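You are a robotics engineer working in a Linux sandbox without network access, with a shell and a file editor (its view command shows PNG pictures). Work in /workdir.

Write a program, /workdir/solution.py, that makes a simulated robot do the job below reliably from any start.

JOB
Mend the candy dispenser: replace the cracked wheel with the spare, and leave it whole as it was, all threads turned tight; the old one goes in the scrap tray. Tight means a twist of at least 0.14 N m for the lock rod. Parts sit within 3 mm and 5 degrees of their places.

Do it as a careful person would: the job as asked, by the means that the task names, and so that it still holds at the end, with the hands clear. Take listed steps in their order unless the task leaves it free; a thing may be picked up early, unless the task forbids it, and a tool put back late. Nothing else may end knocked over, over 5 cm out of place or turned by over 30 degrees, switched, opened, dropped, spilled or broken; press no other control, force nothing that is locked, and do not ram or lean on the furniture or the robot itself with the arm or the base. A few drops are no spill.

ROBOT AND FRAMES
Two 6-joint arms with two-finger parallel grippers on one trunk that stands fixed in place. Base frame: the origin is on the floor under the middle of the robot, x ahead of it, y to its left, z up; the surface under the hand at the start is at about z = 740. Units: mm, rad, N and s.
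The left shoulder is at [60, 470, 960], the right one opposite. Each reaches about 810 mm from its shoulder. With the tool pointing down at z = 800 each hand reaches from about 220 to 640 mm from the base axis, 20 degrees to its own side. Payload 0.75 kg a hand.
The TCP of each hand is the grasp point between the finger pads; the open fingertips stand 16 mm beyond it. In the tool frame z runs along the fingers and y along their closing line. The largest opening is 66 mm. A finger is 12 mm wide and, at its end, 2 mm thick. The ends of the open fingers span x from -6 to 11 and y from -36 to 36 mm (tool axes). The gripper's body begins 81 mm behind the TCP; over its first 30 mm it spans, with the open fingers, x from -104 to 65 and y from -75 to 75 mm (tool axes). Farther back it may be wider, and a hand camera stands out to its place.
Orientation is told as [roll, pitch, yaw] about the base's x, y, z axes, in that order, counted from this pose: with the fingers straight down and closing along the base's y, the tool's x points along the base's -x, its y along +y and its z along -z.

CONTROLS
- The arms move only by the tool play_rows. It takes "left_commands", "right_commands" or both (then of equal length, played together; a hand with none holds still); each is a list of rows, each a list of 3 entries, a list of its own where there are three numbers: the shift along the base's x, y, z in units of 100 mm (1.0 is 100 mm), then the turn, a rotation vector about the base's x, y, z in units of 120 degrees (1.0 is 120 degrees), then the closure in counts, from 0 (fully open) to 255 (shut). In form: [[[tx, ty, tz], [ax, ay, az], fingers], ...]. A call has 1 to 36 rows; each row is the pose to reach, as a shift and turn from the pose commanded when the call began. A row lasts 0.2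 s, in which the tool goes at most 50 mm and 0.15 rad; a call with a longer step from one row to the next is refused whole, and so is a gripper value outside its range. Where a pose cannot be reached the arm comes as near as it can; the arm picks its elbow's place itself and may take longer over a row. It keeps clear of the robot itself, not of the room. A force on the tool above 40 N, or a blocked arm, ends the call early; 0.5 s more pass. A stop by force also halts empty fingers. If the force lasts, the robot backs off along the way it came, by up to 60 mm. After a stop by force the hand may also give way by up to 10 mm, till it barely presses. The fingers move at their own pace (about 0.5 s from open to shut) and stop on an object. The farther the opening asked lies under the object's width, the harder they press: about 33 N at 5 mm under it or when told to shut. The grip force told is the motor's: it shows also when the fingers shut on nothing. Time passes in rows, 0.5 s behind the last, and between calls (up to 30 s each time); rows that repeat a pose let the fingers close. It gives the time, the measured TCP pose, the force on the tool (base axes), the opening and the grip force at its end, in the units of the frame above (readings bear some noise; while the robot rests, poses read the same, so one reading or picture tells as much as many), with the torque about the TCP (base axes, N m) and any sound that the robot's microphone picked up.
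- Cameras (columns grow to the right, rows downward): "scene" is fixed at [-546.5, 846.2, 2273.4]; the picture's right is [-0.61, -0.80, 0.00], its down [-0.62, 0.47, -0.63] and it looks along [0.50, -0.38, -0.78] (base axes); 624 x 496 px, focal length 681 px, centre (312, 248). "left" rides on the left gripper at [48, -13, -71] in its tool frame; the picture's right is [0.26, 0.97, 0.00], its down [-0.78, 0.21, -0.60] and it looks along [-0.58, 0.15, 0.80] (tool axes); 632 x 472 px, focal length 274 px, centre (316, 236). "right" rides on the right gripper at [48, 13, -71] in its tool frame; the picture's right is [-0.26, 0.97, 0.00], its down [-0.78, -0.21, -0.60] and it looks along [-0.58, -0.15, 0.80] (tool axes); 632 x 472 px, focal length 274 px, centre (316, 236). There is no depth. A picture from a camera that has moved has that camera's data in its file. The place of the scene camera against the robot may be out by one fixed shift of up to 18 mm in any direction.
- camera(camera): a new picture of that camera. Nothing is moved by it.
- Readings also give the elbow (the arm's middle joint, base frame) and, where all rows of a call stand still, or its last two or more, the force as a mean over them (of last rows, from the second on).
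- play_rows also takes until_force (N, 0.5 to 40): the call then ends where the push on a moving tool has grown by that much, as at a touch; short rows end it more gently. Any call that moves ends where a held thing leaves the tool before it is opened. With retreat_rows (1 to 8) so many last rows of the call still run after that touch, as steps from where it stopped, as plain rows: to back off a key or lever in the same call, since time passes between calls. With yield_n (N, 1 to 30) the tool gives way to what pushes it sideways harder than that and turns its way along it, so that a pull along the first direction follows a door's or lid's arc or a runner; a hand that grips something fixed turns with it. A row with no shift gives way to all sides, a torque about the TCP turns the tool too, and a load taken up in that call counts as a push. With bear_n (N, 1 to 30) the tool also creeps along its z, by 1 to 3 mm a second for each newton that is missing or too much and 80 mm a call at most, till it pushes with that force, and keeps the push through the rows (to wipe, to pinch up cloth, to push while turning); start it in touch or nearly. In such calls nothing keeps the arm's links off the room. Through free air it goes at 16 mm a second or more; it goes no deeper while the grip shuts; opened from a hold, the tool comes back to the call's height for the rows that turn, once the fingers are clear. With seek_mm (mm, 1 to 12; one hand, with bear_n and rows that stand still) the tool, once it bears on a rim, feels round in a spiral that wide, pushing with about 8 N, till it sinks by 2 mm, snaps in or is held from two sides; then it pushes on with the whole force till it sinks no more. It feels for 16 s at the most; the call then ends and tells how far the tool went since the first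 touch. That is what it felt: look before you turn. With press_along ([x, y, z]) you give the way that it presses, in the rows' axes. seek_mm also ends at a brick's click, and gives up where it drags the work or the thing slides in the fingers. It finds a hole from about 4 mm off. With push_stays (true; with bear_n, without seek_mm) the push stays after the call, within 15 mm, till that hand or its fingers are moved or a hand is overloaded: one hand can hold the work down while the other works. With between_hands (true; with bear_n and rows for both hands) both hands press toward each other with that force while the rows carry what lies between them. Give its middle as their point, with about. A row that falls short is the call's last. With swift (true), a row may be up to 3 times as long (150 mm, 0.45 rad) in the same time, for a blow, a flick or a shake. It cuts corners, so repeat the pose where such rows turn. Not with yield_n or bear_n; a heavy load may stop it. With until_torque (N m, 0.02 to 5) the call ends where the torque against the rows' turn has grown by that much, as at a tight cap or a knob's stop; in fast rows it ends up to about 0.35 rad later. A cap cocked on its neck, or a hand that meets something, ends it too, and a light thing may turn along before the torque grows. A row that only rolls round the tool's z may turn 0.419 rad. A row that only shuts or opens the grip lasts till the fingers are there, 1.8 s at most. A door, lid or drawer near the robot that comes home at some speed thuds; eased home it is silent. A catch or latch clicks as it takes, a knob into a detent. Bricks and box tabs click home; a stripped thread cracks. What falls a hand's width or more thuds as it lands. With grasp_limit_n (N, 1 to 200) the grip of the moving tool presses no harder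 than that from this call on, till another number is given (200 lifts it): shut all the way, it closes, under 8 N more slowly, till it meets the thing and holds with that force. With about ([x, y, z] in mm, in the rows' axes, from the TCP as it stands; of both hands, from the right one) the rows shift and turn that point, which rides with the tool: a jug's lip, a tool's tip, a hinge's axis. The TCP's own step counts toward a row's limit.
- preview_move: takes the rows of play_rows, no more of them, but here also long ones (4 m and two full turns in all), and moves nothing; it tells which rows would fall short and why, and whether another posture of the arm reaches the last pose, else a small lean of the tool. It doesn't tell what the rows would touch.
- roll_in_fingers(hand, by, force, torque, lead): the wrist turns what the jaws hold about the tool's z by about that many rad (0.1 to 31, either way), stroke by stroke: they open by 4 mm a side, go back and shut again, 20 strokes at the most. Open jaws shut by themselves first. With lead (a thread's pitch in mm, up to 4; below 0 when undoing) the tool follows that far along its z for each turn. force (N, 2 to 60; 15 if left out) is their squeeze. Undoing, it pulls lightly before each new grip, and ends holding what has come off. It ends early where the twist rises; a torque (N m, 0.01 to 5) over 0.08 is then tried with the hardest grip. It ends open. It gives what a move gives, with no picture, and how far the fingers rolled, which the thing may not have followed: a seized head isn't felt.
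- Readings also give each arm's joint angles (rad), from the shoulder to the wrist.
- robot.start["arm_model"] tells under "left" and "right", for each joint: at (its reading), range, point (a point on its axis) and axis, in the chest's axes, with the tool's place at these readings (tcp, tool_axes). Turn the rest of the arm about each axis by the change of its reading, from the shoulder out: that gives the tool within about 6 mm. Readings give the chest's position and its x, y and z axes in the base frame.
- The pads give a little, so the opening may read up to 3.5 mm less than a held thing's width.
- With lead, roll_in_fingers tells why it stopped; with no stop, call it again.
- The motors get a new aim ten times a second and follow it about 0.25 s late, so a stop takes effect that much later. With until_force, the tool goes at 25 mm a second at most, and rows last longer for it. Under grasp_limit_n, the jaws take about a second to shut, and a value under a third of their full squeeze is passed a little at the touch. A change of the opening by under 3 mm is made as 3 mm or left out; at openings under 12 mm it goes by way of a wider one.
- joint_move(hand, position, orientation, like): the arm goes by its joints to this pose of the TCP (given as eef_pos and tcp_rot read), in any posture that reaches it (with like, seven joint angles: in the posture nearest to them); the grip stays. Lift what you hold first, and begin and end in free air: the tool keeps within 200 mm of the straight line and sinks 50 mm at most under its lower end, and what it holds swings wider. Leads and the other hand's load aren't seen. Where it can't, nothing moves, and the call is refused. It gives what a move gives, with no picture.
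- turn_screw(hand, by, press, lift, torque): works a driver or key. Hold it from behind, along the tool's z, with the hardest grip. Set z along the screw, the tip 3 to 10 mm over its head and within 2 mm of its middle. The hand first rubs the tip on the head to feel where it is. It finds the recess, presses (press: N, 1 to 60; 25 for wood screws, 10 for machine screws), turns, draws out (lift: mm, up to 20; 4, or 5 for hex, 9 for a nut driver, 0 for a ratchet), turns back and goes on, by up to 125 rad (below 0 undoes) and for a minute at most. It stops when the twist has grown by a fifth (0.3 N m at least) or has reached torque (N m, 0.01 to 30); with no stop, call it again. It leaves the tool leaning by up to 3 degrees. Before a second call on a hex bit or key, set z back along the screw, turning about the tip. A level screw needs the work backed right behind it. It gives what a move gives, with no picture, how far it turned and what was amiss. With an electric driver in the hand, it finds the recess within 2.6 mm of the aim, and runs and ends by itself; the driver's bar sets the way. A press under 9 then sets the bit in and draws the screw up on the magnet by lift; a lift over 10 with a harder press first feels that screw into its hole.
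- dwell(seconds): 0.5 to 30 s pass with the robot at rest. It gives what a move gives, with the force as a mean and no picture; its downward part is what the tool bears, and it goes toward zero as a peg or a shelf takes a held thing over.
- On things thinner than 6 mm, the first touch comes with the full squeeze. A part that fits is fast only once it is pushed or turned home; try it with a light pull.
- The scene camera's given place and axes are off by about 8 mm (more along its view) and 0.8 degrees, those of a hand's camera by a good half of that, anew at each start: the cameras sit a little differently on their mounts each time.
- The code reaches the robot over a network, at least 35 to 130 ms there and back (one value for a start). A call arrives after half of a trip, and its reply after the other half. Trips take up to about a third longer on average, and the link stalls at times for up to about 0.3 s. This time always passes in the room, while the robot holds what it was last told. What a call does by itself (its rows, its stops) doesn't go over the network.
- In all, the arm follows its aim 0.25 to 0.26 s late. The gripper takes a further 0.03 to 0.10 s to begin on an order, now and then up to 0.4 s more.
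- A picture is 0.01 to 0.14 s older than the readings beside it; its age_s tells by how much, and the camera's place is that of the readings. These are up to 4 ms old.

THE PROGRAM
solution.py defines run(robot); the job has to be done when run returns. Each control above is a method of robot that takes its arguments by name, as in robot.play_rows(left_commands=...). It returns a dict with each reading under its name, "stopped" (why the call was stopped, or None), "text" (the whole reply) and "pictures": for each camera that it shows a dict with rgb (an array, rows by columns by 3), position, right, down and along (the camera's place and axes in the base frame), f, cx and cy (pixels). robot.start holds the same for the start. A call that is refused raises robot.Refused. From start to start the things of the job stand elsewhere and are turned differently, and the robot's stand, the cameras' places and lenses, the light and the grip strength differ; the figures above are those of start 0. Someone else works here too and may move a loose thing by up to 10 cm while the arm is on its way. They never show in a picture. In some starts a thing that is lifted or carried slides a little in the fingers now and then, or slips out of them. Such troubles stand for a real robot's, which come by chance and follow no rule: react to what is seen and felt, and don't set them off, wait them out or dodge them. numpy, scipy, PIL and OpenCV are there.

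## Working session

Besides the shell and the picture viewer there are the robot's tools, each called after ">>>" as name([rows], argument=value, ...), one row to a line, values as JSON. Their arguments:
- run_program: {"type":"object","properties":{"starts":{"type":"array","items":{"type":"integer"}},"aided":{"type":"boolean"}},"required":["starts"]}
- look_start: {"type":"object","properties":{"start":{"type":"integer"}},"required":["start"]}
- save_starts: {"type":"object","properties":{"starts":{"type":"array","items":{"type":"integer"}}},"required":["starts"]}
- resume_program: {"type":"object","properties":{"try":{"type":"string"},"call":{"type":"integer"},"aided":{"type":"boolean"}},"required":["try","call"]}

Start 0 reads:
clock: 0.0
left_eef_pos: [335.5, 298.1, 1080.6]
left_tcp_rot: [0.005, 0.01, -0.004]
left_ft_force: [0.7, -0.1, 0.4]
left_wrist_torque: [-0.03, 0.0, 0.0]
left_width: 65.9
left_finger_force: 0.1
left_joint angles: [0.557, -0.106, 0.0, 1.625, 0.002, 1.635, 0.553]
left_elbow: [83.0, 456.1, 1265.1]
right_eef_pos: [290.2, -5.1, 1054.4]
right_tcp_rot: [-0.012, 0.005, 0.002]
right_ft_force: [-0.4, -1.5, -1.1]
right_wrist_torque: [0.05, -0.02, 0.0]
right_width: 65.9
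right_finger_force: 0.1
right_joint angles: [1.112, 0.707, 0.0, 0.506, 0.0, 1.941, 1.108]
right_elbow: [167.0, -255.0, 1149.1]
chest position: [0.0, -0.2, 960.1]
chest axes: [[1.0, -0.0002, 0.0], [0.0002, 1.0, 0.0], [0.0, 0.0, 1.0]]
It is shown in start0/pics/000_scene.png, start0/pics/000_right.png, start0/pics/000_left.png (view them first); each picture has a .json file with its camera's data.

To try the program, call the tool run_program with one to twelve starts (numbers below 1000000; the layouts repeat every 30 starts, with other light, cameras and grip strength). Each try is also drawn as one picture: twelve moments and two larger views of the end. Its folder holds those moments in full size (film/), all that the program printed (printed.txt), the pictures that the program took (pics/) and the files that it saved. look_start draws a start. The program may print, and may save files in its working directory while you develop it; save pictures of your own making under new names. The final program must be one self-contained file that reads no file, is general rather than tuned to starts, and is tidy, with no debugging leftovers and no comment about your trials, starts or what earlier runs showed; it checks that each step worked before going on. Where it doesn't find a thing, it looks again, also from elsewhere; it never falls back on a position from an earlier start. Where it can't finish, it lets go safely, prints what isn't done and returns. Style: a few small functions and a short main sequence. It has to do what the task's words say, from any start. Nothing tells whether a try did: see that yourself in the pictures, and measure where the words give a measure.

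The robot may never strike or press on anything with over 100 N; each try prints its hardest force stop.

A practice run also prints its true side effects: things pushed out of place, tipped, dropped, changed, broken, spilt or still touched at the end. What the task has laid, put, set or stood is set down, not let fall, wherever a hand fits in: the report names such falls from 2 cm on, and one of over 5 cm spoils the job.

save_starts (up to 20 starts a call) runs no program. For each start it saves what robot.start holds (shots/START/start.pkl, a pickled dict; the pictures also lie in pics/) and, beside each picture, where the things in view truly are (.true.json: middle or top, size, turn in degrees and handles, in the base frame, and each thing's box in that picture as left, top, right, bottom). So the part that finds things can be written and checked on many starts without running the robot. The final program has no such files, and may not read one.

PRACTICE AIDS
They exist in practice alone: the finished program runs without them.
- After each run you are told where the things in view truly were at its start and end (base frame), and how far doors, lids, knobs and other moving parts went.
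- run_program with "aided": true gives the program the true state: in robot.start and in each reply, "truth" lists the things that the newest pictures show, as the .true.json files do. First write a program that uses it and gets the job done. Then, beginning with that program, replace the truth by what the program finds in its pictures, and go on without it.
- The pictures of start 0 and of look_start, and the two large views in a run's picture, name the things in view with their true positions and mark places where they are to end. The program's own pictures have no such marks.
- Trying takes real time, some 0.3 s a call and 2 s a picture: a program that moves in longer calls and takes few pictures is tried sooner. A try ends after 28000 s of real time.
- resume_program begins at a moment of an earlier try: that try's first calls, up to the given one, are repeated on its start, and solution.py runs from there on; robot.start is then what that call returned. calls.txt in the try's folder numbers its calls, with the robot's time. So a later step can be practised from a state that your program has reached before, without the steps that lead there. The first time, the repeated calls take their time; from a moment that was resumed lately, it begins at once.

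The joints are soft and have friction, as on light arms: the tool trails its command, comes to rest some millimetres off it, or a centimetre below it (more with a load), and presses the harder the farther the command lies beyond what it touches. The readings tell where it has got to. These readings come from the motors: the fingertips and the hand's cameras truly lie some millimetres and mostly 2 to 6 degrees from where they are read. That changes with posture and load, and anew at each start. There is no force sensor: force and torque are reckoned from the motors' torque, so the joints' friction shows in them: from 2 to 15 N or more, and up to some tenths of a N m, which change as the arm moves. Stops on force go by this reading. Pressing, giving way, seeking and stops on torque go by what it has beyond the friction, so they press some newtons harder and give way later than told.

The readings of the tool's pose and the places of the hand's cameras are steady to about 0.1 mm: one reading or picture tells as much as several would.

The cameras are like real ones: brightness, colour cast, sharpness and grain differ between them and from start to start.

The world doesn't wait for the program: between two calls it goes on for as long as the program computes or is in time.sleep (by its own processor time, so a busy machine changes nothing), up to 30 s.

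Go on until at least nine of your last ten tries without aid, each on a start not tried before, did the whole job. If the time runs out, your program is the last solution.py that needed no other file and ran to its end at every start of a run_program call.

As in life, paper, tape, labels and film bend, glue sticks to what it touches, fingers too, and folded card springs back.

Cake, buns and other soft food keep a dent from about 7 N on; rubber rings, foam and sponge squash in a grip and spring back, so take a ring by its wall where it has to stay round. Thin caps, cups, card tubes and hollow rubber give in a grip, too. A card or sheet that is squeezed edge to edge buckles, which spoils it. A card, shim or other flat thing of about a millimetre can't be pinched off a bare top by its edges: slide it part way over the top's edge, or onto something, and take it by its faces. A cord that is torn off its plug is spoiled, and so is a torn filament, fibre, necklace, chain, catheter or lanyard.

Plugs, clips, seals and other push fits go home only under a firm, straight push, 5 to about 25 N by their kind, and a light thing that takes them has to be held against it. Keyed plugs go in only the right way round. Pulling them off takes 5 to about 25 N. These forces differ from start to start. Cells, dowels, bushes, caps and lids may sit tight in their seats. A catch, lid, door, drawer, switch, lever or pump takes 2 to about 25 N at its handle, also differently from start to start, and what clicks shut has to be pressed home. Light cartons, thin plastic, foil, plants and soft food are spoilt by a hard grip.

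```bash
cd /workdir; ls -laR . | head -50; cat start0/pics/*.json; nproc; free -g; python3 -c "import cv2, scipy, numpy; print(cv2.__version__, scipy.__version__, numpy.__version__)"
```

```text
.:
total 16
drwxr-xr-x  4 agent agent 4096 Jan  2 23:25 .
drwxr-xr-x 22 root  root  4096 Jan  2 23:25 ..
drwxr-xr-x  2 agent agent 4096 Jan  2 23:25 pics
drwxr-xr-x  3 agent agent 4096 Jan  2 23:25 start0

./pics:
total 8
drwxr-xr-x 2 agent agent 4096 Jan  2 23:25 .
drwxr-xr-x 4 agent agent 4096 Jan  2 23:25 ..

./start0:
total 12
drwxr-xr-x 3 agent agent 4096 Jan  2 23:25 .
drwxr-xr-x 4 agent agent 4096 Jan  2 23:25 ..
drwxr-xr-x 2 agent agent 4096 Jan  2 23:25 pics

./start0/pics:
total 1272
drwxr-xr-x 2 agent agent   4096 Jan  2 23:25 .
drwxr-xr-x 3 agent agent   4096 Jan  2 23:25 ..
-rw-r--r-- 1 agent agent    194 Jan  1  1970 000_left.json
-rw-r--r-- 1 agent agent 464792 Jan  1  1970 000_left.png
-rw-r--r-- 1 agent agent    196 Jan  1  1970 000_right.json
-rw-r--r-- 1 agent agent 350309 Jan  1  1970 000_right.png
-rw-r--r-- 1 agent agent    196 Jan  1  1970 000_scene.json
-rw-r--r-- 1 agent agent 462623 Jan  1  1970 000_scene.png
{"position": [287.1, 284.2, 1152.2], "right": [-0.2543, 0.9671, 0.0071], "down": [0.7813, 0.2011, 0.5909], "along": [0.57, 0.1558, -0.8067], "f": 273.8, "cx": 316.0, "cy": 236.0, "age_s": 0.049}{"position": [242.3, 8.4, 1125.6], "right": [0.2538, 0.9672, -0.0133], "down": [0.7786, -0.1962, 0.5961], "along": [0.5739, -0.1616, -0.8028], "f": 273.8, "cx": 316.0, "cy": 236.0, "age_s": 0.038}{"position": [-546.5, 846.2, 2273.4], "right": [-0.6063, -0.7952, 0.0], "down": [-0.6203, 0.4729, -0.6258], "along": [0.4976, -0.3794, -0.78], "f": 681.4, "cx": 312.0, "cy": 248.0, "age_s": 0.082}2
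               total        used        free      shared  buff/cache   available
Mem:               3           0           3           0           0           3
Swap:              0           0           0
4.12.0 1.16.1 2.3.5
```

View /workdir/start0/pics/000_scene.png

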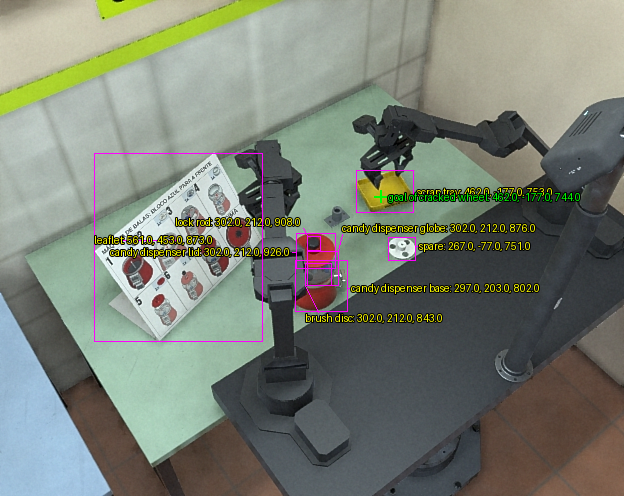

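View /workdir/start0/pics/000_right.png

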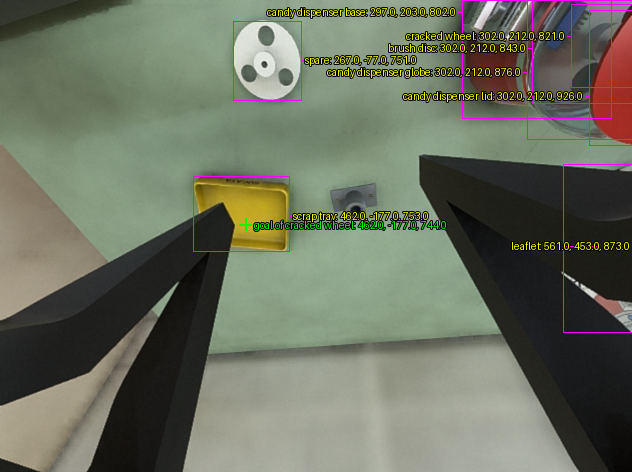

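View /workdir/start0/pics/000_left.png

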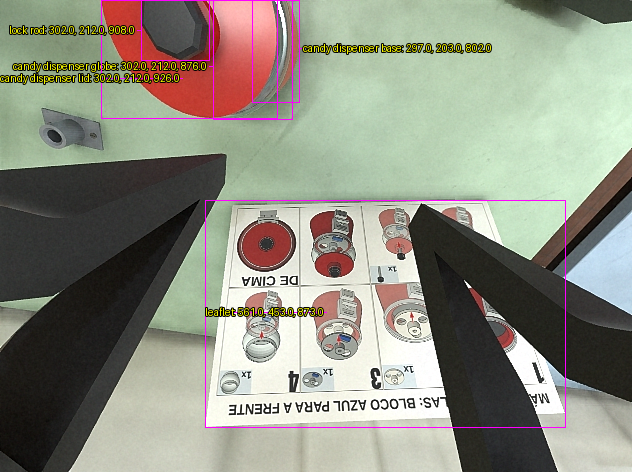

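>>> save_starts(starts=[0,1,2,3,4,5,6,7,8,9,10,11,12,13,14,15,16,17,18,19])

```text
shots/0: start.pkl, pics/000_scene.true.json, pics/000_right.true.json, pics/000_left.true.json
shots/1: start.pkl, pics/000_scene.true.json, pics/000_right.true.json, pics/000_left.true.json
shots/2: start.pkl, pics/000_scene.true.json, pics/000_right.true.json, pics/000_left.true.json
shots/3: start.pkl, pics/000_scene.true.json, pics/000_right.true.json, pics/000_left.true.json
shots/4: start.pkl, pics/000_scene.true.json, pics/000_right.true.json, pics/000_left.true.json
shots/5: start.pkl, pics/000_scene.true.json, pics/000_right.true.json, pics/000_left.true.json
shots/6: start.pkl, pics/000_scene.true.json, pics/000_right.true.json, pics/000_left.true.json
shots/7: start.pkl, pics/000_scene.true.json, pics/000_right.true.json, pics/000_left.true.json
shots/8: start.pkl, pics/000_scene.true.json, pics/000_right.true.json, pics/000_left.true.json
shots/9: start.pkl, pics/000_scene.true.json, pics/000_right.true.json, pics/000_left.true.json
shots/10: start.pkl, pics/000_scene.true.json, pics/000_right.true.json, pics/000_left.true.json
shots/11: start.pkl, pics/000_scene.true.json, pics/000_right.true.json, pics/000_left.true.json
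shots/12: start.pkl, pics/000_scene.true.json, pics/000_right.true.json, pics/000_left.true.json
shots/13: start.pkl, pics/000_scene.true.json, pics/000_right.true.json, pics/000_left.true.json
shots/14: start.pkl, pics/000_scene.true.json, pics/000_right.true.json, pics/000_left.true.json
shots/15: start.pkl, pics/000_scene.true.json, pics/000_right.true.json, pics/000_left.true.json
shots/16: start.pkl, pics/000_scene.true.json, pics/000_right.true.json, pics/000_left.true.json
shots/17: start.pkl, pics/000_scene.true.json, pics/000_right.true.json, pics/000_left.true.json
shots/18: start.pkl, pics/000_scene.true.json, pics/000_right.true.json, pics/000_left.true.json
shots/19: start.pkl, pics/000_scene.true.json, pics/000_right.true.json, pics/000_left.true.json
```

>>> look_start(start=1)

```text
clock: 0.0
left_eef_pos: [404.3, 285.1, 1055.7]
left_tcp_rot: [0.005, 0.009, -0.002]
left_ft_force: [-0.5, 0.3, -0.3]
left_wrist_torque: [-0.02, -0.01, -0.01]
left_width: 66.0
left_finger_force: 0.1
left_joint angles: [0.492, 0.112, 0.0, 1.445, 0.0, 1.595, 0.49]
left_elbow: [142.1, 426.1, 1251.2]
right_eef_pos: [283.9, -58.2, 1054.7]
right_tcp_rot: [-0.01, 0.005, 0.0]
right_ft_force: [0.0, -0.2, 0.7]
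right_wrist_torque: [0.04, 0.01, 0.02]
right_width: 66.0
right_finger_force: 0.1
right_joint angles: [1.072, 0.41, 0.0, 1.016, 0.0, 1.728, 1.072]
right_elbow: [143.0, -317.0, 1210.9]
chest position: [0.1, -0.2, 960.0]
chest axes: [[1.0, -0.0002, 0.0], [0.0002, 1.0, 0.0], [0.0, 0.0, 1.0]]
pictures: runs/002_start1/pics/000_scene.png, runs/002_start1/pics/000_right.png, runs/002_start1/pics/000_left.png
```

```bash
cd /workdir; ls -R shots/0; for c in scene left right; do cat shots/0/pics/000_$c.true.json; echo; done; python3 -c "
import pickle
d=pickle.load(open('shots/0/start.pkl','rb'))
for k,v in d.items():
    if k=='pictures':
        for c,p in v.items(): print(c,{a:(b if a!='rgb' else b.shape) for a,b in p.items()})
    else: print(k,repr(v))
"
```

```text
shots/0:
pics
start.pkl

shots/0/pics:
000_left.json
000_left.png
000_left.true.json
000_right.json
000_right.png
000_right.true.json
000_scene.json
000_scene.png
000_scene.true.json
{"time_s": 0.0, "things": [{"name": "candy dispenser base", "centre": [297.0, 203.0, 802.0], "size": [132.0, 153.0, 124.0], "yaw": -29.0, "tilt": 0, "foot_top_z": [740.0, 864.0], "box": [295, 260, 347, 311]}, {"name": "spare", "centre": [267.0, -77.0, 751.0], "size": [78.0, 78.0, 22.0], "yaw": 164.0, "tilt": 0, "foot_top_z": [740.0, 762.0], "box": [388, 237, 415, 260]}, {"name": "brush disc", "centre": [302.0, 212.0, 843.0], "size": [92.0, 92.0, 18.0], "yaw": -29.0, "tilt": 0, "foot_top_z": [834.0, 852.0], "box": [305, 263, 331, 285]}, {"name": "candy dispenser globe", "centre": [302.0, 212.0, 876.0], "size": [126.0, 126.0, 84.0], "yaw": -29.0, "tilt": 0, "foot_top_z": [834.0, 918.0], "box": [307, 251, 338, 285]}, {"name": "candy dispenser lid", "centre": [302.0, 212.0, 926.0], "size": [110.0, 110.0, 28.0], "yaw": -29.0, "tilt": 0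, "foot_top_z": [912.0, 940.0], "box": [296, 233, 335, 268]}, {"name": "lock rod", "centre": [302.0, 212.0, 908.0], "size": [34.0, 34.0, 100.0], "yaw": -29.0, "tilt": 0, "foot_top_z": [858.0, 958.0], "box": [307, 236, 320, 250]}, {"name": "cracked wheel", "centre": [302.0, 212.0, 821.0], "size": [78.0, 78.0, 22.0], "yaw": -29.0, "tilt": 0, "foot_top_z": [810.0, 832.0]}, {"name": "scrap tray", "top": [462.0, -177.0, 744.0], "size": [128.0, 108.0], "yaw": -106.0}, {"name": "leaflet", "centre": [561.0, 453.0, 873.0], "size": [420.0, 193.0, 265.0], "yaw": -74.0, "tilt": 0, "foot_top_z": [740.0, 1005.0], "box": [94, 153, 262, 341]}, {"name": "scrap tray", "centre": [462.0, -177.0, 753.0], "size": [140.0, 120.0, 26.0], "yaw": -106.0, "tilt": 0, "foot_top_z": [740.0, 766.0], "box": [356, 170, 413, 212]}]}
{"time_s": 0.0, "things": [{"name": "candy dispenser base", "centre": [297.0, 203.0, 802.0], "size": [132.0, 153.0, 124.0], "yaw": -29.0, "tilt": 0, "foot_top_z": [740.0, 864.0], "box": [252, 0, 299, 102]}, {"name": "spare", "centre": [267.0, -77.0, 751.0], "size": [78.0, 78.0, 22.0], "yaw": 164.0, "tilt": 0, "foot_top_z": [740.0, 762.0]}, {"name": "brush disc", "centre": [302.0, 212.0, 843.0], "size": [92.0, 92.0, 18.0], "yaw": -29.0, "tilt": 0, "foot_top_z": [834.0, 852.0]}, {"name": "candy dispenser globe", "centre": [302.0, 212.0, 876.0], "size": [126.0, 126.0, 84.0], "yaw": -29.0, "tilt": 0, "foot_top_z": [834.0, 918.0], "box": [213, 0, 292, 119]}, {"name": "candy dispenser lid", "centre": [302.0, 212.0, 926.0], "size": [110.0, 110.0, 28.0], "yaw": -29.0, "tilt": 0, "foot_top_z": [912.0, 940.0], "box": [101, 0, 277, 118]}, {"name": "lock rod", "centre": [302.0, 212.0, 908.0], "size": [34.0, 34.0, 100.0], "yaw": -29.0, "tilt": 0, "foot_top_z": [858.0, 958.0], "box": [141,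 0, 209, 60]}, {"name": "cracked wheel", "centre": [302.0, 212.0, 821.0], "size": [78.0, 78.0, 22.0], "yaw": -29.0, "tilt": 0, "foot_top_z": [810.0, 832.0]}, {"name": "scrap tray", "top": [462.0, -177.0, 744.0], "size": [128.0, 108.0], "yaw": -106.0}, {"name": "leaflet", "centre": [561.0, 453.0, 873.0], "size": [420.0, 193.0, 265.0], "yaw": -74.0, "tilt": 0, "foot_top_z": [740.0, 1005.0], "box": [205, 200, 565, 427]}, {"name": "scrap tray", "centre": [462.0, -177.0, 753.0], "size": [140.0, 120.0, 26.0], "yaw": -106.0, "tilt": 0, "foot_top_z": [740.0, 766.0]}]}
{"time_s": 0.0, "things": [{"name": "candy dispenser base", "centre": [297.0, 203.0, 802.0], "size": [132.0, 153.0, 124.0], "yaw": -29.0, "tilt": 0, "foot_top_z": [740.0, 864.0], "box": [462, 0, 611, 118]}, {"name": "spare", "centre": [267.0, -77.0, 751.0], "size": [78.0, 78.0, 22.0], "yaw": 164.0, "tilt": 0, "foot_top_z": [740.0, 762.0], "box": [233, 21, 301, 100]}, {"name": "brush disc", "centre": [302.0, 212.0, 843.0], "size": [92.0, 92.0, 18.0], "yaw": -29.0, "tilt": 0, "foot_top_z": [834.0, 852.0], "box": [532, 0, 632, 103]}, {"name": "candy dispenser globe", "centre": [302.0, 212.0, 876.0], "size": [126.0, 126.0, 84.0], "yaw": -29.0, "tilt": 0, "foot_top_z": [834.0, 918.0], "box": [527, 0, 632, 139]}, {"name": "candy dispenser lid", "centre": [302.0, 212.0, 926.0], "size": [110.0, 110.0, 28.0], "yaw": -29.0, "tilt": 0, "foot_top_z": [912.0, 940.0], "box": [589, 10, 632, 145]}, {"name": "lock rod", "centre": [302.0, 212.0, 908.0], "size": [34.0, 34.0, 100.0], "yaw": -29.0, "tilt": 0, "foot_top_z": [858.0, 958.0]}, {"name": "cracked wheel", "centre": [302.0, 212.0, 821.0], "size": [78.0, 78.0, 22.0], "yaw": -29.0, "tilt": 0, "foot_top_z": [810.0, 832.0], "box": [571, 4, 632, 87]}, {"name": "scrap tray", "top":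 [462.0, -177.0, 744.0], "size": [128.0, 108.0], "yaw": -106.0}, {"name": "leaflet", "centre": [561.0, 453.0, 873.0], "size": [420.0, 193.0, 265.0], "yaw": -74.0, "tilt": 0, "foot_top_z": [740.0, 1005.0], "box": [563, 164, 632, 332]}, {"name": "scrap tray", "centre": [462.0, -177.0, 753.0], "size": [140.0, 120.0, 26.0], "yaw": -106.0, "tilt": 0, "foot_top_z": [740.0, 766.0], "box": [193, 176, 289, 251]}]}
stopped None
text 'clock: 0.0\nleft_eef_pos: [335.5, 298.1, 1080.6]\nleft_tcp_rot: [0.005, 0.01, -0.004]\nleft_ft_force: [0.7, -0.1, 0.4]\nleft_wrist_torque: [-0.03, 0.0, 0.0]\nleft_width: 65.9\nleft_finger_force: 0.1\nleft_joint angles: [0.557, -0.106, 0.0, 1.625, 0.002, 1.635, 0.553]\nleft_elbow: [83.0, 456.1, 1265.1]\nright_eef_pos: [290.2, -5.1, 1054.4]\nright_tcp_rot: [-0.012, 0.005, 0.002]\nright_ft_force: [-0.4, -1.5, -1.1]\nright_wrist_torque: [0.05, -0.02, 0.0]\nright_width: 65.9\nright_finger_force: 0.1\nright_joint angles: [1.112, 0.707, 0.0, 0.506, 0.0, 1.941, 1.108]\nright_elbow: [167.0, -255.0, 1149.1]\nchest position: [0.0, -0.2, 960.1]\nchest axes: [[1.0, -0.0002, 0.0], [0.0002, 1.0, 0.0], [0.0, 0.0, 1.0]]'
clock 0.0
left_eef_pos [335.5, 298.1, 1080.6]
left_tcp_rot [0.005, 0.01, -0.004]
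left_ft_force [0.7, -0.1, 0.4]
left_wrist_torque [-0.03, 0.0, 0.0]
left_width 65.9
left_finger_force 0.1
left_joint angles [0.557, -0.106, 0.0, 1.625, 0.002, 1.635, 0.553]
left_elbow [83.0, 456.1, 1265.1]
right_eef_pos [290.2, -5.1, 1054.4]
right_tcp_rot [-0.012, 0.005, 0.002]
right_ft_force [-0.4, -1.5, -1.1]
right_wrist_torque [0.05, -0.02, 0.0]
right_width 65.9
right_finger_force 0.1
right_joint angles [1.112, 0.707, 0.0, 0.506, 0.0, 1.941, 1.108]
right_elbow [167.0, -255.0, 1149.1]
chest position [0.0, -0.2, 960.1]
chest axes [[1.0, -0.0002, 0.0], [0.0002, 1.0, 0.0], [0.0, 0.0, 1.0]]
scene {'position': array([-546.5,  846.2, 2273.4]), 'right': array([-0.6063, -0.7952,  0.    ]), 'down': array([-0.6203,  0.4729, -0.6258]), 'along': array([ 0.4976, -0.3794, -0.78  ]), 'f': 681.4, 'cx': 312.0, 'cy': 248.0, 'age_s': 0.082, 'rgb': (496, 624, 3)}
right {'position': array([ 242.3,    8.4, 1125.6]), 'right': array([ 0.2538,  0.9672, -0.0133]), 'down': array([ 0.7786, -0.1962,  0.5961]), 'along': array([ 0.5739, -0.1616, -0.8028]), 'f': 273.8, 'cx': 316.0, 'cy': 236.0, 'age_s': 0.038, 'rgb': (472, 632, 3)}
left {'position': array([ 287.1,  284.2, 1152.2]), 'right': array([-0.2543,  0.9671,  0.0071]), 'down': array([0.7813, 0.2011, 0.5909]), 'along': array([ 0.57  ,  0.1558, -0.8067]), 'f': 273.8, 'cx': 316.0, 'cy': 236.0, 'age_s': 0.049, 'rgb': (472, 632, 3)}
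arm_model {'left': {'at': [0.55711, -0.10647, 0.00017, 1.62455, 0.00105, 1.63555, 0.55397], 'range': [[-3.05433, 3.05433], [-1.81514, 1.22173], [0.0, 0.0], [0.03491, 3.10669], [-3.05433, 3.05433], [-1.8326, 2.19911], [-3.05433, 3.05433]], 'point': [[60.0, 470.0, -48.1], [60.0, 470.0, 0.0], [60.0, 470.0, 0.0], [83.2, 455.5, 304.6], [252.7, 349.9, 315.1], [337.5, 297.1, 320.4], [336.4, 297.7, 215.6]], 'axis': [[0.0, 0.0, -1.0], [0.5287, 0.8488, 0.0], [0.0, 0.0, 0.0], [0.5287, 0.8488, 0.0], [-0.8476, 0.528, -0.0525], [0.5288, 0.8488, -0.0011], [0.011, -0.0056, 0.9999]], 'slides': [False, False, False, False, False, False, False], 'tcp': [335.4, 298.2, 120.7], 'tool_axes': [[-0.9999, 0.0025, 0.0102], [0.0025, 1.0, 0.0055], [-0.0102, 0.0056, -0.9999]]}, 'right': {'at': [1.1109, 0.70686, 0.0, 0.50667, 0.00017, 1.9415, 1.10846], 'range': [[-3.05433, 3.05433], [-1.81514, 1.22173], [0.0, 0.0], [0.03491, 3.10669], [-3.05433, 3.05433], [-1.8326, 2.19911], [-3.05433, 3.05433]], 'point': [[60.0, -470.0, -48.0], [60.0, -470.0, 0.0], [60.0, -470.0, 0.0], [166.6, -254.8, 189.5], [249.7, -86.9, 259.4], [291.3, -3.0, 294.4], [290.7, -4.2, 189.6]], 'axis': [[0.0, 0.0, 1.0], [-0.8961, 0.4438, 0.0], [0.0, 0.0, 0.0], [-0.8961, 0.4438, 0.0], [0.4158, 0.8395, 0.3497], [-0.8961, 0.4438, 0.0001], [-0.0061, -0.012, -0.9999]], 'slides': [False, False, False, False, False, False, False], 'tcp': [290.2, -5.4, 94.6], 'tool_axes': [[-1.0, -0.0018, 0.0053], [-0.0018, 0.9999, -0.012], [-0.0053, -0.012, -0.9999]]}}
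```

>>> save_starts(starts=[20,21,22,23,24,25,26,27,28,29])

```text
shots/20: start.pkl, pics/000_scene.true.json, pics/000_right.true.json, pics/000_left.true.json
shots/21: start.pkl, pics/000_scene.true.json, pics/000_right.true.json, pics/000_left.true.json
shots/22: start.pkl, pics/000_scene.true.json, pics/000_right.true.json, pics/000_left.true.json
shots/23: start.pkl, pics/000_scene.true.json, pics/000_right.true.json, pics/000_left.true.json
shots/24: start.pkl, pics/000_scene.true.json, pics/000_right.true.json, pics/000_left.true.json
shots/25: start.pkl, pics/000_scene.true.json, pics/000_right.true.json, pics/000_left.true.json
shots/26: start.pkl, pics/000_scene.true.json, pics/000_right.true.json, pics/000_left.true.json
shots/27: start.pkl, pics/000_scene.true.json, pics/000_right.true.json, pics/000_left.true.json
shots/28: start.pkl, pics/000_scene.true.json, pics/000_right.true.json, pics/000_left.true.json
shots/29: start.pkl, pics/000_scene.true.json, pics/000_right.true.json, pics/000_left.true.json
```

View /workdir/runs/002_start1/pics/000_scene.png

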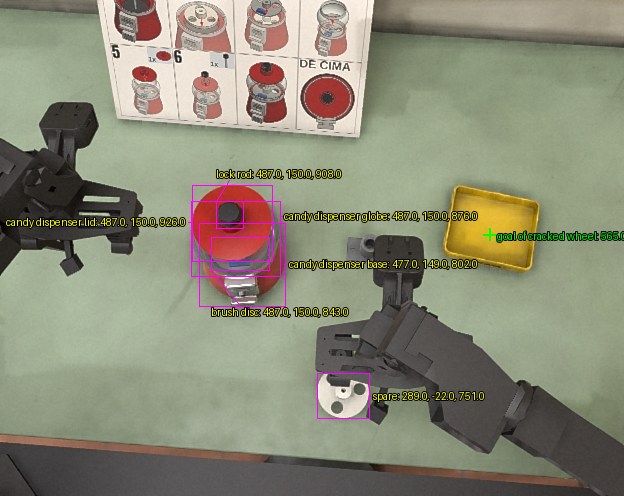

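```bash
cd /workdir; mkdir -p dev; cat > dev/tab.py <<'E'
import pickle,json,numpy as np
from PIL import Image
for s in range(30):
    d=pickle.load(open(f'shots/{s}/start.pkl','rb'))
    t=json.load(open(f'shots/{s}/pics/000_scene.true.json'))['things']
    T={x['name']:x for x in t}
    sc=d['pictures']['scene']
    def f(n): 
        x=T[n]; return f"{n.split()[-1][:5]} {x['centre'][0]:.0f},{x['centre'][1]:.0f} y{x['yaw']:.0f}"
    print(s,'|',f('lock rod'),'B',T['candy dispenser base']['yaw'],'|',f('spare'),'|',f('scrap tray'),'|',f('leaflet'),'| cam',sc['position'].round(),sc['f'],sc['rgb'].shape[:2], d['pictures']['left']['f'],d['pictures']['left']['rgb'].shape[:2])
for s in range(30):
    t=json.load(open(f'shots/{s}/pics/000_scene.true.json'))['things']
    print(s,[(x['name'].split()[-1][:4],[int(v) for v in x['size']],[int(v) for v in x.get('foot_top_z',[])],int(x['yaw'])) for x in t])
for k in range(0,30,6):
    W=Image.new('RGB',(640*3,500*2))
    for i in range(6):
        d=pickle.load(open(f'shots/{k+i}/start.pkl','rb'))
        W.paste(Image.fromarray(d['pictures']['scene']['rgb']),(640*(i%3),500*(i//3)))
    W.save(f'dev/sc{k}.png')
E
python3 dev/tab.py
```

```text
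0 | rod 302,212 y-29 B -29.0 | spare 267,-77 y164 | tray 462,-177 y-106 | leafl 561,453 y-74 | cam [-546.  846. 2273.] 681.4 (496, 624) 273.8 (472, 632)Traceback (most recent call last):
  File "/workdir/dev/tab.py", line 10, in <module>
    print(s,'|',f('lock rod'),'B',T['candy dispenser base']['yaw'],'|',f('spare'),'|',f('scrap tray'),'|',f('leaflet'),'| cam',sc['position'].round(),sc['f'],sc['rgb'].shape[:2], d['pictures']['left']['f'],d['pictures']['left']['rgb'].shape[:2])
                                                                                      ~^^^^^^^^^^^^^^
  File "/workdir/dev/tab.py", line 9, in f
    x=T[n]; return f"{n.split()[-1][:5]} {x['centre'][0]:.0f},{x['centre'][1]:.0f} y{x['yaw']:.0f}"
                                          ~^^^^^^^^^^
KeyError: 'centre'
```

```bash
cd /workdir; cat > dev/tab.py <<'E'
import pickle,json,numpy as np
from PIL import Image
def truth(s):
    T={}
    for c in ('scene','left','right'):
        for x in json.load(open(f'shots/{s}/pics/000_{c}.true.json'))['things']:
            if 'centre' in x: T[x['name']]=x
    return T
for s in range(30):
    d=pickle.load(open(f'shots/{s}/start.pkl','rb'))
    T=truth(s)
    sc=d['pictures']['scene']
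    def f(n): 
        if n not in T: return n+' ?'
        x=T[n]; return f"{n.split()[-1][:5]} {x['centre'][0]:.0f},{x['centre'][1]:.0f} y{x['yaw']:.0f}"
    print(s,'|',f('lock rod'),'B',T['candy dispenser base']['yaw'],'|',f('spare'),'|',f('scrap tray'),'|',f('leaflet'),'| cam',sc['position'].round(),sc['f'],sc['rgb'].shape[:2], d['pictures']['left']['f'],d['pictures']['left']['rgb'].shape[:2])
for s in range(30):
    t=truth(s).values()
    print(s,*[(x['name'].split()[-1][:4],*[int(v) for v in x['size']],*[int(v) for v in x.get('foot_top_z',[])],int(x['yaw'])) for x in t])
for k in range(0,30,6):
    W=Image.new('RGB',(640*3,500*2))
    for i in range(6):
        d=pickle.load(open(f'shots/{k+i}/start.pkl','rb'))
        W.paste(Image.fromarray(d['pictures']['scene']['rgb']),(640*(i%3),500*(i//3)))
    W.save(f'dev/sc{k}.png')
E
python3 dev/tab.py
```

```text
0 | rod 302,212 y-29 B -29.0 | spare 267,-77 y164 | tray 462,-177 y-106 | leafl 561,453 y-74 | cam [-546.  846. 2273.] 681.4 (496, 624) 273.8 (472, 632)
1 | rod 487,150 y-81 B -81.0 | spare 289,-22 y43 | scrap tray ? | leaflet ? | cam [1.840e+02 1.000e+00 1.795e+03] 681.4 (496, 624) 273.8 (472, 632)
2 | rod 420,53 y-113 B -113.0 | spare 365,-155 y-28 | tray 457,-329 y-125 | leafl 684,213 y-107 | cam [-398. -444. 1101.] 681.4 (496, 624) 273.8 (472, 632)
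3 | rod 267,105 y-143 B -143.0 | spare 461,97 y143 | tray 298,-206 y-79 | leafl 721,215 y-93 | cam [ 153.  244. 1841.] 563.9 (496, 624) 273.8 (472, 632)
4 | rod 358,185 y-70 B -70.0 | spare 279,16 y-80 | tray 481,-207 y-64 | leaflet ? | cam [ 350.  772. 1513.] 607.0 (496, 624) 273.8 (472, 632)
5 | rod 470,148 y-91 B -91.0 | spare 437,-26 y-53 | tray 531,-240 y-93 | leaflet ? | cam [  58. 1242. 1821.] 681.4 (496, 624) 273.8 (472, 632)
6 | rod 399,227 y-41 B -41.0 | spare 345,-25 y-52 | scrap tray ? | leafl 741,296 y-89 | cam [ 108. -148. 1830.] 639.4 (496, 624) 273.8 (472, 632)
7 | rod 400,139 y-152 B -152.0 | spare 419,-62 y155 | tray 377,-264 y-79 | leaflet ? | cam [-361. 1365. 1772.] 681.4 (496, 624) 273.8 (472, 632)
8 | rod 442,122 y-40 B -40.0 | spare 264,-8 y9 | tray 475,-148 y-109 | leaflet ? | cam [ 103. -111. 2074.] 681.4 (496, 624) 273.8 (472, 632)
9 | rod 435,128 y-122 B -122.0 | spare 453,-98 y-68 | scrap tray ? | leaflet ? | cam [  71.  474. 1928.] 681.4 (496, 624) 273.8 (472, 632)
10 | rod 416,193 y-86 B -86.0 | spare 233,76 y-37 | tray 306,-210 y-91 | leaflet ? | cam [  12. -263. 2118.] 659.2 (496, 624) 273.8 (472, 632)
11 | rod 401,172 y-130 B -130.0 | spare 335,-47 y-63 | tray 516,-211 y-110 | leaflet ? | cam [ 126.  749. 1391.] 681.4 (496, 624) 273.8 (472, 632)
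12 | rod 422,342 y-40 B -40.0 | spare 451,80 y-4 | scrap tray ? | leaflet ? | cam [ 146. -161. 1920.] 574.0 (496, 624) 273.8 (472, 632)
13 | rod 338,174 y-98 B -98.0 | spare 310,-113 y-127 | tray 478,-278 y-61 | leaflet ? | cam [ 179.   90. 1838.] 515.8 (496, 624) 273.8 (472, 632)
14 | rod 302,221 y-105 B -105.0 | spare 369,36 y-170 | tray 451,-151 y-68 | leafl 625,311 y-99 | cam [ -25.   26. 1904.] 538.7 (496, 624) 273.8 (472, 632)
15 | rod 410,133 y-137 B -137.0 | spare 349,-34 y-126 | tray 513,-219 y-81 | leaflet ? | cam [ 240.  727. 1482.] 631.1 (496, 624) 273.8 (472, 632)
16 | rod 394,73 y-84 B -84.0 | spare 222,15 y-135 | tray 352,-244 y-117 | leaflet ? | cam [ -61. -179. 2052.] 681.4 (496, 624) 273.8 (472, 632)
17 | rod 435,251 y-49 B -49.0 | spare 385,25 y-30 | tray 490,-186 y-109 | leaflet ? | cam [ 420.  820. 1432.] 611.1 (496, 624) 273.8 (472, 632)
18 | rod 408,109 y-86 B -86.0 | spare 353,-45 y72 | tray 382,-209 y-85 | leaflet ? | cam [ -84.   59. 2098.] 681.4 (496, 624) 273.8 (472, 632)
19 | rod 293,240 y-110 B -110.0 | spare 312,-77 y62 | scrap tray ? | leaflet ? | cam [ 358.  966. 1606.] 463.1 (496, 624) 273.8 (472, 632)
20 | rod 427,196 y-83 B -83.0 | spare 222,53 y-68 | tray 390,-181 y-120 | leaflet ? | cam [ 118.   13. 1804.] 681.4 (496, 624) 273.8 (472, 632)
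21 | rod 331,119 y-136 B -136.0 | spare 262,-67 y-18 | tray 498,-237 y-92 | leafl 701,191 y-100 | cam [  77.   64. 1816.] 640.0 (496, 624) 273.8 (472, 632)
22 | rod 390,220 y-103 B -103.0 | spare 439,-5 y-2 | tray 507,-167 y-123 | leaflet ? | cam [ -24.  243. 2124.] 681.4 (496, 624) 273.8 (472, 632)
23 | rod 374,121 y-78 B -78.0 | spare 304,-87 y-81 | tray 391,-259 y-58 | leaflet ? | cam [ -41.   -8. 2126.] 681.4 (496, 624) 273.8 (472, 632)
24 | rod 389,154 y-110 B -110.0 | spare 289,-15 y146 | tray 489,-148 y-83 | leaflet ? | cam [ 271.  130. 1808.] 547.8 (496, 624) 273.8 (472, 632)
25 | rod 309,250 y-13 B -13.0 | spare 241,58 y-100 | scrap tray ? | leafl 575,496 y-108 | cam [-107.  982. 2000.] 681.4 (496, 624) 273.8 (472, 632)
26 | rod 306,300 y-78 B -78.0 | spare 346,139 y-25 | scrap tray ? | leaflet ? | cam [ 175. -128. 1952.] 606.5 (496, 624) 273.8 (472, 632)
27 | rod 319,98 y-116 B -116.0 | spare 226,-101 y-113 | tray 523,-147 y-122 | leafl 642,330 y-72 | cam [ 138.   25. 1850.] 681.4 (496, 624) 273.8 (472, 632)
28 | rod 444,344 y-88 B -88.0 | spare 384,-17 y-103 | scrap tray ? | leaflet ? | cam [-142.  909. 1794.] 681.4 (496, 624) 273.8 (472, 632)
29 | rod 337,4 y-82 B -82.0 | spare 339,-205 y-59 | tray 525,-209 y-56 | leafl 603,190 y-102 | cam [-134. 1063. 2159.] 681.4 (496, 624) 273.8 (472, 632)
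0 ('base', 132, 153, 124, 740, 864, -29) ('spar', 78, 78, 22, 740, 762, 164) ('disc', 92, 92, 18, 834, 852, -29) ('glob', 126, 126, 84, 834, 918, -29) ('lid', 110, 110, 28, 912, 940, -29) ('rod', 34, 34, 100, 858, 958, -29) ('whee', 78, 78, 22, 810, 832, -29) ('leaf', 420, 193, 265, 740, 1005, -74) ('tray', 140, 120, 26, 740, 766, -106)
1 ('base', 132, 153, 124, 740, 864, -81) ('spar', 78, 78, 22, 740, 762, 43) ('disc', 92, 92, 18, 834, 852, -81) ('glob', 126, 126, 84, 834, 918, -81) ('lid', 110, 110, 28, 912, 940, -81) ('rod', 34, 34, 100, 858, 958, -81)
2 ('base', 132, 153, 124, 740, 864, -113) ('spar', 78, 78, 22, 740, 762, -28) ('disc', 92, 92, 18, 834, 852, -113) ('glob', 126, 126, 84, 834, 918, -113) ('lid', 110, 110, 28, 912, 940, -113) ('rod', 34, 34, 100, 858, 958, -113) ('whee', 78, 78, 22, 810, 832, -113) ('leaf', 420, 193, 265, 740, 1005, -107) ('tray', 140, 120, 26, 740, 766, -125)
3 ('base', 132, 153, 124, 740, 864, -143) ('spar', 78, 78, 22, 740, 762, 143) ('disc', 92, 92, 18, 834, 852, -143) ('glob', 126, 126, 84, 834, 918, -143) ('lid', 110, 110, 28, 912, 940, -143) ('rod', 34, 34, 100, 858, 958, -143) ('whee', 78, 78, 22, 810, 832, -143) ('tray', 140, 120, 26, 740, 766, -79) ('leaf', 420, 193, 265, 740, 1005, -93)
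4 ('base', 132, 153, 124, 740, 864, -70) ('spar', 78, 78, 22, 740, 762, -80) ('disc', 92, 92, 18, 834, 852, -70) ('glob', 126, 126, 84, 834, 918, -70) ('lid', 110, 110, 28, 912, 940, -70) ('rod', 34, 34, 100, 858, 958, -70) ('whee', 78, 78, 22, 810, 832, -70) ('tray', 140, 120, 26, 740, 766, -64)
5 ('base', 132, 153, 124, 740, 864, -91) ('spar', 78, 78, 22, 740, 762, -53) ('disc', 92, 92, 18, 834, 852, -91) ('glob', 126, 126, 84, 834, 918, -91) ('lid', 110, 110, 28, 912, 940, -91) ('rod', 34, 34, 100, 858, 958, -91) ('whee', 78, 78, 22, 810, 832, -91) ('tray', 140, 120, 26, 740, 766, -93)
6 ('base', 132, 153, 124, 740, 864, -41) ('spar', 78, 78, 22, 740, 762, -52) ('disc', 92, 92, 18, 834, 852, -41) ('glob', 126, 126, 84, 834, 918, -41) ('lid', 110, 110, 28, 912, 940, -41) ('rod', 34, 34, 100, 858, 958, -41) ('whee', 78, 78, 22, 810, 832, -41) ('leaf', 420, 193, 265, 740, 1005, -89)
7 ('base', 132, 153, 124, 740, 864, -152) ('spar', 78, 78, 22, 740, 762, 155) ('disc', 92, 92, 18, 834, 852, -152) ('glob', 126, 126, 84, 834, 918, -152) ('lid', 110, 110, 28, 912, 940, -152) ('rod', 34, 34, 100, 858, 958, -152) ('whee', 78, 78, 22, 810, 832, -152) ('tray', 140, 120, 26, 740, 766, -79)
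8 ('base', 132, 153, 124, 740, 864, -40) ('spar', 78, 78, 22, 740, 762, 9) ('disc', 92, 92, 18, 834, 852, -40) ('glob', 126, 126, 84, 834, 918, -40) ('lid', 110, 110, 28, 912, 940, -40) ('rod', 34, 34, 100, 858, 958, -40) ('whee', 78, 78, 22, 810, 832, -40) ('tray', 140, 120, 26, 740, 766, -109)
9 ('base', 132, 153, 124, 740, 864, -122) ('spar', 78, 78, 22, 740, 762, -68) ('disc', 92, 92, 18, 834, 852, -122) ('glob', 126, 126, 84, 834, 918, -122) ('lid', 110, 110, 28, 912, 940, -122) ('rod', 34, 34, 100, 858, 958, -122)
10 ('base', 132, 153, 124, 740, 864, -86) ('spar', 78, 78, 22, 740, 762, -37) ('disc', 92, 92, 18, 834, 852, -86) ('glob', 126, 126, 84, 834, 918, -86) ('lid', 110, 110, 28, 912, 940, -86) ('rod', 34, 34, 100, 858, 958, -86) ('whee', 78, 78, 22, 810, 832, -86) ('tray', 140, 120, 26, 740, 766, -91)
11 ('base', 132, 153, 124, 740, 864, -130) ('spar', 78, 78, 22, 740, 762, -63) ('disc', 92, 92, 18, 834, 852, -130) ('glob', 126, 126, 84, 834, 918, -130) ('lid', 110, 110, 28, 912, 940, -130) ('rod', 34, 34, 100, 858, 958, -130) ('whee', 78, 78, 22, 810, 832, -130) ('tray', 140, 120, 26, 740, 766, -110)
12 ('base', 132, 153, 124, 740, 864, -40) ('spar', 78, 78, 22, 740, 762, -4) ('disc', 92, 92, 18, 834, 852, -40) ('glob', 126, 126, 84, 834, 918, -40) ('lid', 110, 110, 28, 912, 940, -40) ('rod', 34, 34, 100, 858, 958, -40)
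13 ('base', 132, 153, 124, 740, 864, -98) ('spar', 78, 78, 22, 740, 762, -127) ('disc', 92, 92, 18, 834, 852, -98) ('glob', 126, 126, 84, 834, 918, -98) ('lid', 110, 110, 28, 912, 940, -98) ('rod', 34, 34, 100, 858, 958, -98) ('whee', 78, 78, 22, 810, 832, -98) ('tray', 140, 120, 26, 740, 766, -61)
14 ('base', 132, 153, 124, 740, 864, -105) ('spar', 78, 78, 22, 740, 762, -170) ('disc', 92, 92, 18, 834, 852, -105) ('glob', 126, 126, 84, 834, 918, -105) ('lid', 110, 110, 28, 912, 940, -105) ('rod', 34, 34, 100, 858, 958, -105) ('tray', 140, 120, 26, 740, 766, -68) ('leaf', 420, 193, 265, 740, 1005, -99)
15 ('base', 132, 153, 124, 740, 864, -137) ('spar', 78, 78, 22, 740, 762, -126) ('disc', 92, 92, 18, 834, 852, -137) ('glob', 126, 126, 84, 834, 918, -137) ('lid', 110, 110, 28, 912, 940, -137) ('rod', 34, 34, 100, 858, 958, -137) ('whee', 78, 78, 22, 810, 832, -137) ('tray', 140, 120, 26, 740, 766, -81)
16 ('base', 132, 153, 124, 740, 864, -84) ('spar', 78, 78, 22, 740, 762, -135) ('disc', 92, 92, 18, 834, 852, -84) ('glob', 126, 126, 84, 834, 918, -84) ('lid', 110, 110, 28, 912, 940, -84) ('rod', 34, 34, 100, 858, 958, -84) ('whee', 78, 78, 22, 810, 832, -84) ('tray', 140, 120, 26, 740, 766, -117)
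17 ('base', 132, 153, 124, 740, 864, -49) ('spar', 78, 78, 22, 740, 762, -30) ('disc', 92, 92, 18, 834, 852, -49) ('glob', 126, 126, 84, 834, 918, -49) ('lid', 110, 110, 28, 912, 940, -49) ('rod', 34, 34, 100, 858, 958, -49) ('whee', 78, 78, 22, 810, 832, -49) ('tray', 140, 120, 26, 740, 766, -109)
18 ('base', 132, 153, 124, 740, 864, -86) ('spar', 78, 78, 22, 740, 762, 72) ('disc', 92, 92, 18, 834, 852, -86) ('glob', 126, 126, 84, 834, 918, -86) ('lid', 110, 110, 28, 912, 940, -86) ('rod', 34, 34, 100, 858, 958, -86) ('tray', 140, 120, 26, 740, 766, -85)
19 ('base', 132, 153, 124, 740, 864, -110) ('spar', 78, 78, 22, 740, 762, 62) ('disc', 92, 92, 18, 834, 852, -110) ('glob', 126, 126, 84, 834, 918, -110) ('lid', 110, 110, 28, 912, 940, -110) ('rod', 34, 34, 100, 858, 958, -110) ('whee', 78, 78, 22, 810, 832, -110)
20 ('base', 132, 153, 124, 740, 864, -83) ('spar', 78, 78, 22, 740, 762, -68) ('disc', 92, 92, 18, 834, 852, -83) ('glob', 126, 126, 84, 834, 918, -83) ('lid', 110, 110, 28, 912, 940, -83) ('rod', 34, 34, 100, 858, 958, -83) ('whee', 78, 78, 22, 810, 832, -83) ('tray', 140, 120, 26, 740, 766, -120)
21 ('base', 132, 153, 124, 740, 864, -136) ('spar', 78, 78, 22, 740, 762, -18) ('disc', 92, 92, 18, 834, 852, -136) ('glob', 126, 126, 84, 834, 918, -136) ('lid', 110, 110, 28, 912, 940, -136) ('rod', 34, 34, 100, 858, 958, -136) ('whee', 78, 78, 22, 810, 832, -136) ('leaf', 420, 193, 265, 740, 1005, -100) ('tray', 140, 120, 26, 740, 766, -92)
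22 ('base', 132, 153, 124, 740, 864, -103) ('spar', 78, 78, 22, 740, 762, -2) ('disc', 92, 92, 18, 834, 852, -103) ('glob', 126, 126, 84, 834, 918, -103) ('lid', 110, 110, 28, 912, 940, -103) ('rod', 34, 34, 100, 858, 958, -103) ('whee', 78, 78, 22, 810, 832, -103) ('tray', 140, 120, 26, 740, 766, -123)
23 ('base', 132, 153, 124, 740, 864, -78) ('spar', 78, 78, 22, 740, 762, -81) ('disc', 92, 92, 18, 834, 852, -78) ('glob', 126, 126, 84, 834, 918, -78) ('lid', 110, 110, 28, 912, 940, -78) ('rod', 34, 34, 100, 858, 958, -78) ('whee', 78, 78, 22, 810, 832, -78) ('tray', 140, 120, 26, 740, 766, -58)
24 ('base', 132, 153, 124, 740, 864, -110) ('spar', 78, 78, 22, 740, 762, 146) ('disc', 92, 92, 18, 834, 852, -110) ('glob', 126, 126, 84, 834, 918, -110) ('lid', 110, 110, 28, 912, 940, -110) ('rod', 34, 34, 100, 858, 958, -110) ('whee', 78, 78, 22, 810, 832, -110) ('tray', 140, 120, 26, 740, 766, -83)
25 ('base', 132, 153, 124, 740, 864, -13) ('spar', 78, 78, 22, 740, 762, -100) ('disc', 92, 92, 18, 834, 852, -13) ('glob', 126, 126, 84, 834, 918, -13) ('lid', 110, 110, 28, 912, 940, -13) ('rod', 34, 34, 100, 858, 958, -13) ('whee', 78, 78, 22, 810, 832, -13) ('leaf', 420, 193, 265, 740, 1005, -108)
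26 ('base', 132, 153, 124, 740, 864, -78) ('spar', 78, 78, 22, 740, 762, -25) ('disc', 92, 92, 18, 834, 852, -78) ('glob', 126, 126, 84, 834, 918, -78) ('lid', 110, 110, 28, 912, 940, -78) ('rod', 34, 34, 100, 858, 958, -78)
27 ('base', 132, 153, 124, 740, 864, -116) ('spar', 78, 78, 22, 740, 762, -113) ('disc', 92, 92, 18, 834, 852, -116) ('glob', 126, 126, 84, 834, 918, -116) ('lid', 110, 110, 28, 912, 940, -116) ('rod', 34, 34, 100, 858, 958, -116) ('whee', 78, 78, 22, 810, 832, -116) ('leaf', 420, 193, 265, 740, 1005, -72) ('tray', 140, 120, 26, 740, 766, -122)
28 ('base', 132, 153, 124, 740, 864, -88) ('spar', 78, 78, 22, 740, 762, -103) ('disc', 92, 92, 18, 834, 852, -88) ('glob', 126, 126, 84, 834, 918, -88) ('lid', 110, 110, 28, 912, 940, -88) ('rod', 34, 34, 100, 858, 958, -88) ('whee', 78, 78, 22, 810, 832, -88)
29 ('base', 132, 153, 124, 740, 864, -82) ('spar', 78, 78, 22, 740, 762, -59) ('disc', 92, 92, 18, 834, 852, -82) ('glob', 126, 126, 84, 834, 918, -82) ('lid', 110, 110, 28, 912, 940, -82) ('rod', 34, 34, 100, 858, 958, -82) ('whee', 78, 78, 22, 810, 832, -82) ('tray', 140, 120, 26, 740, 766, -56) ('leaf', 420, 193, 265, 740, 1005, -102)
```

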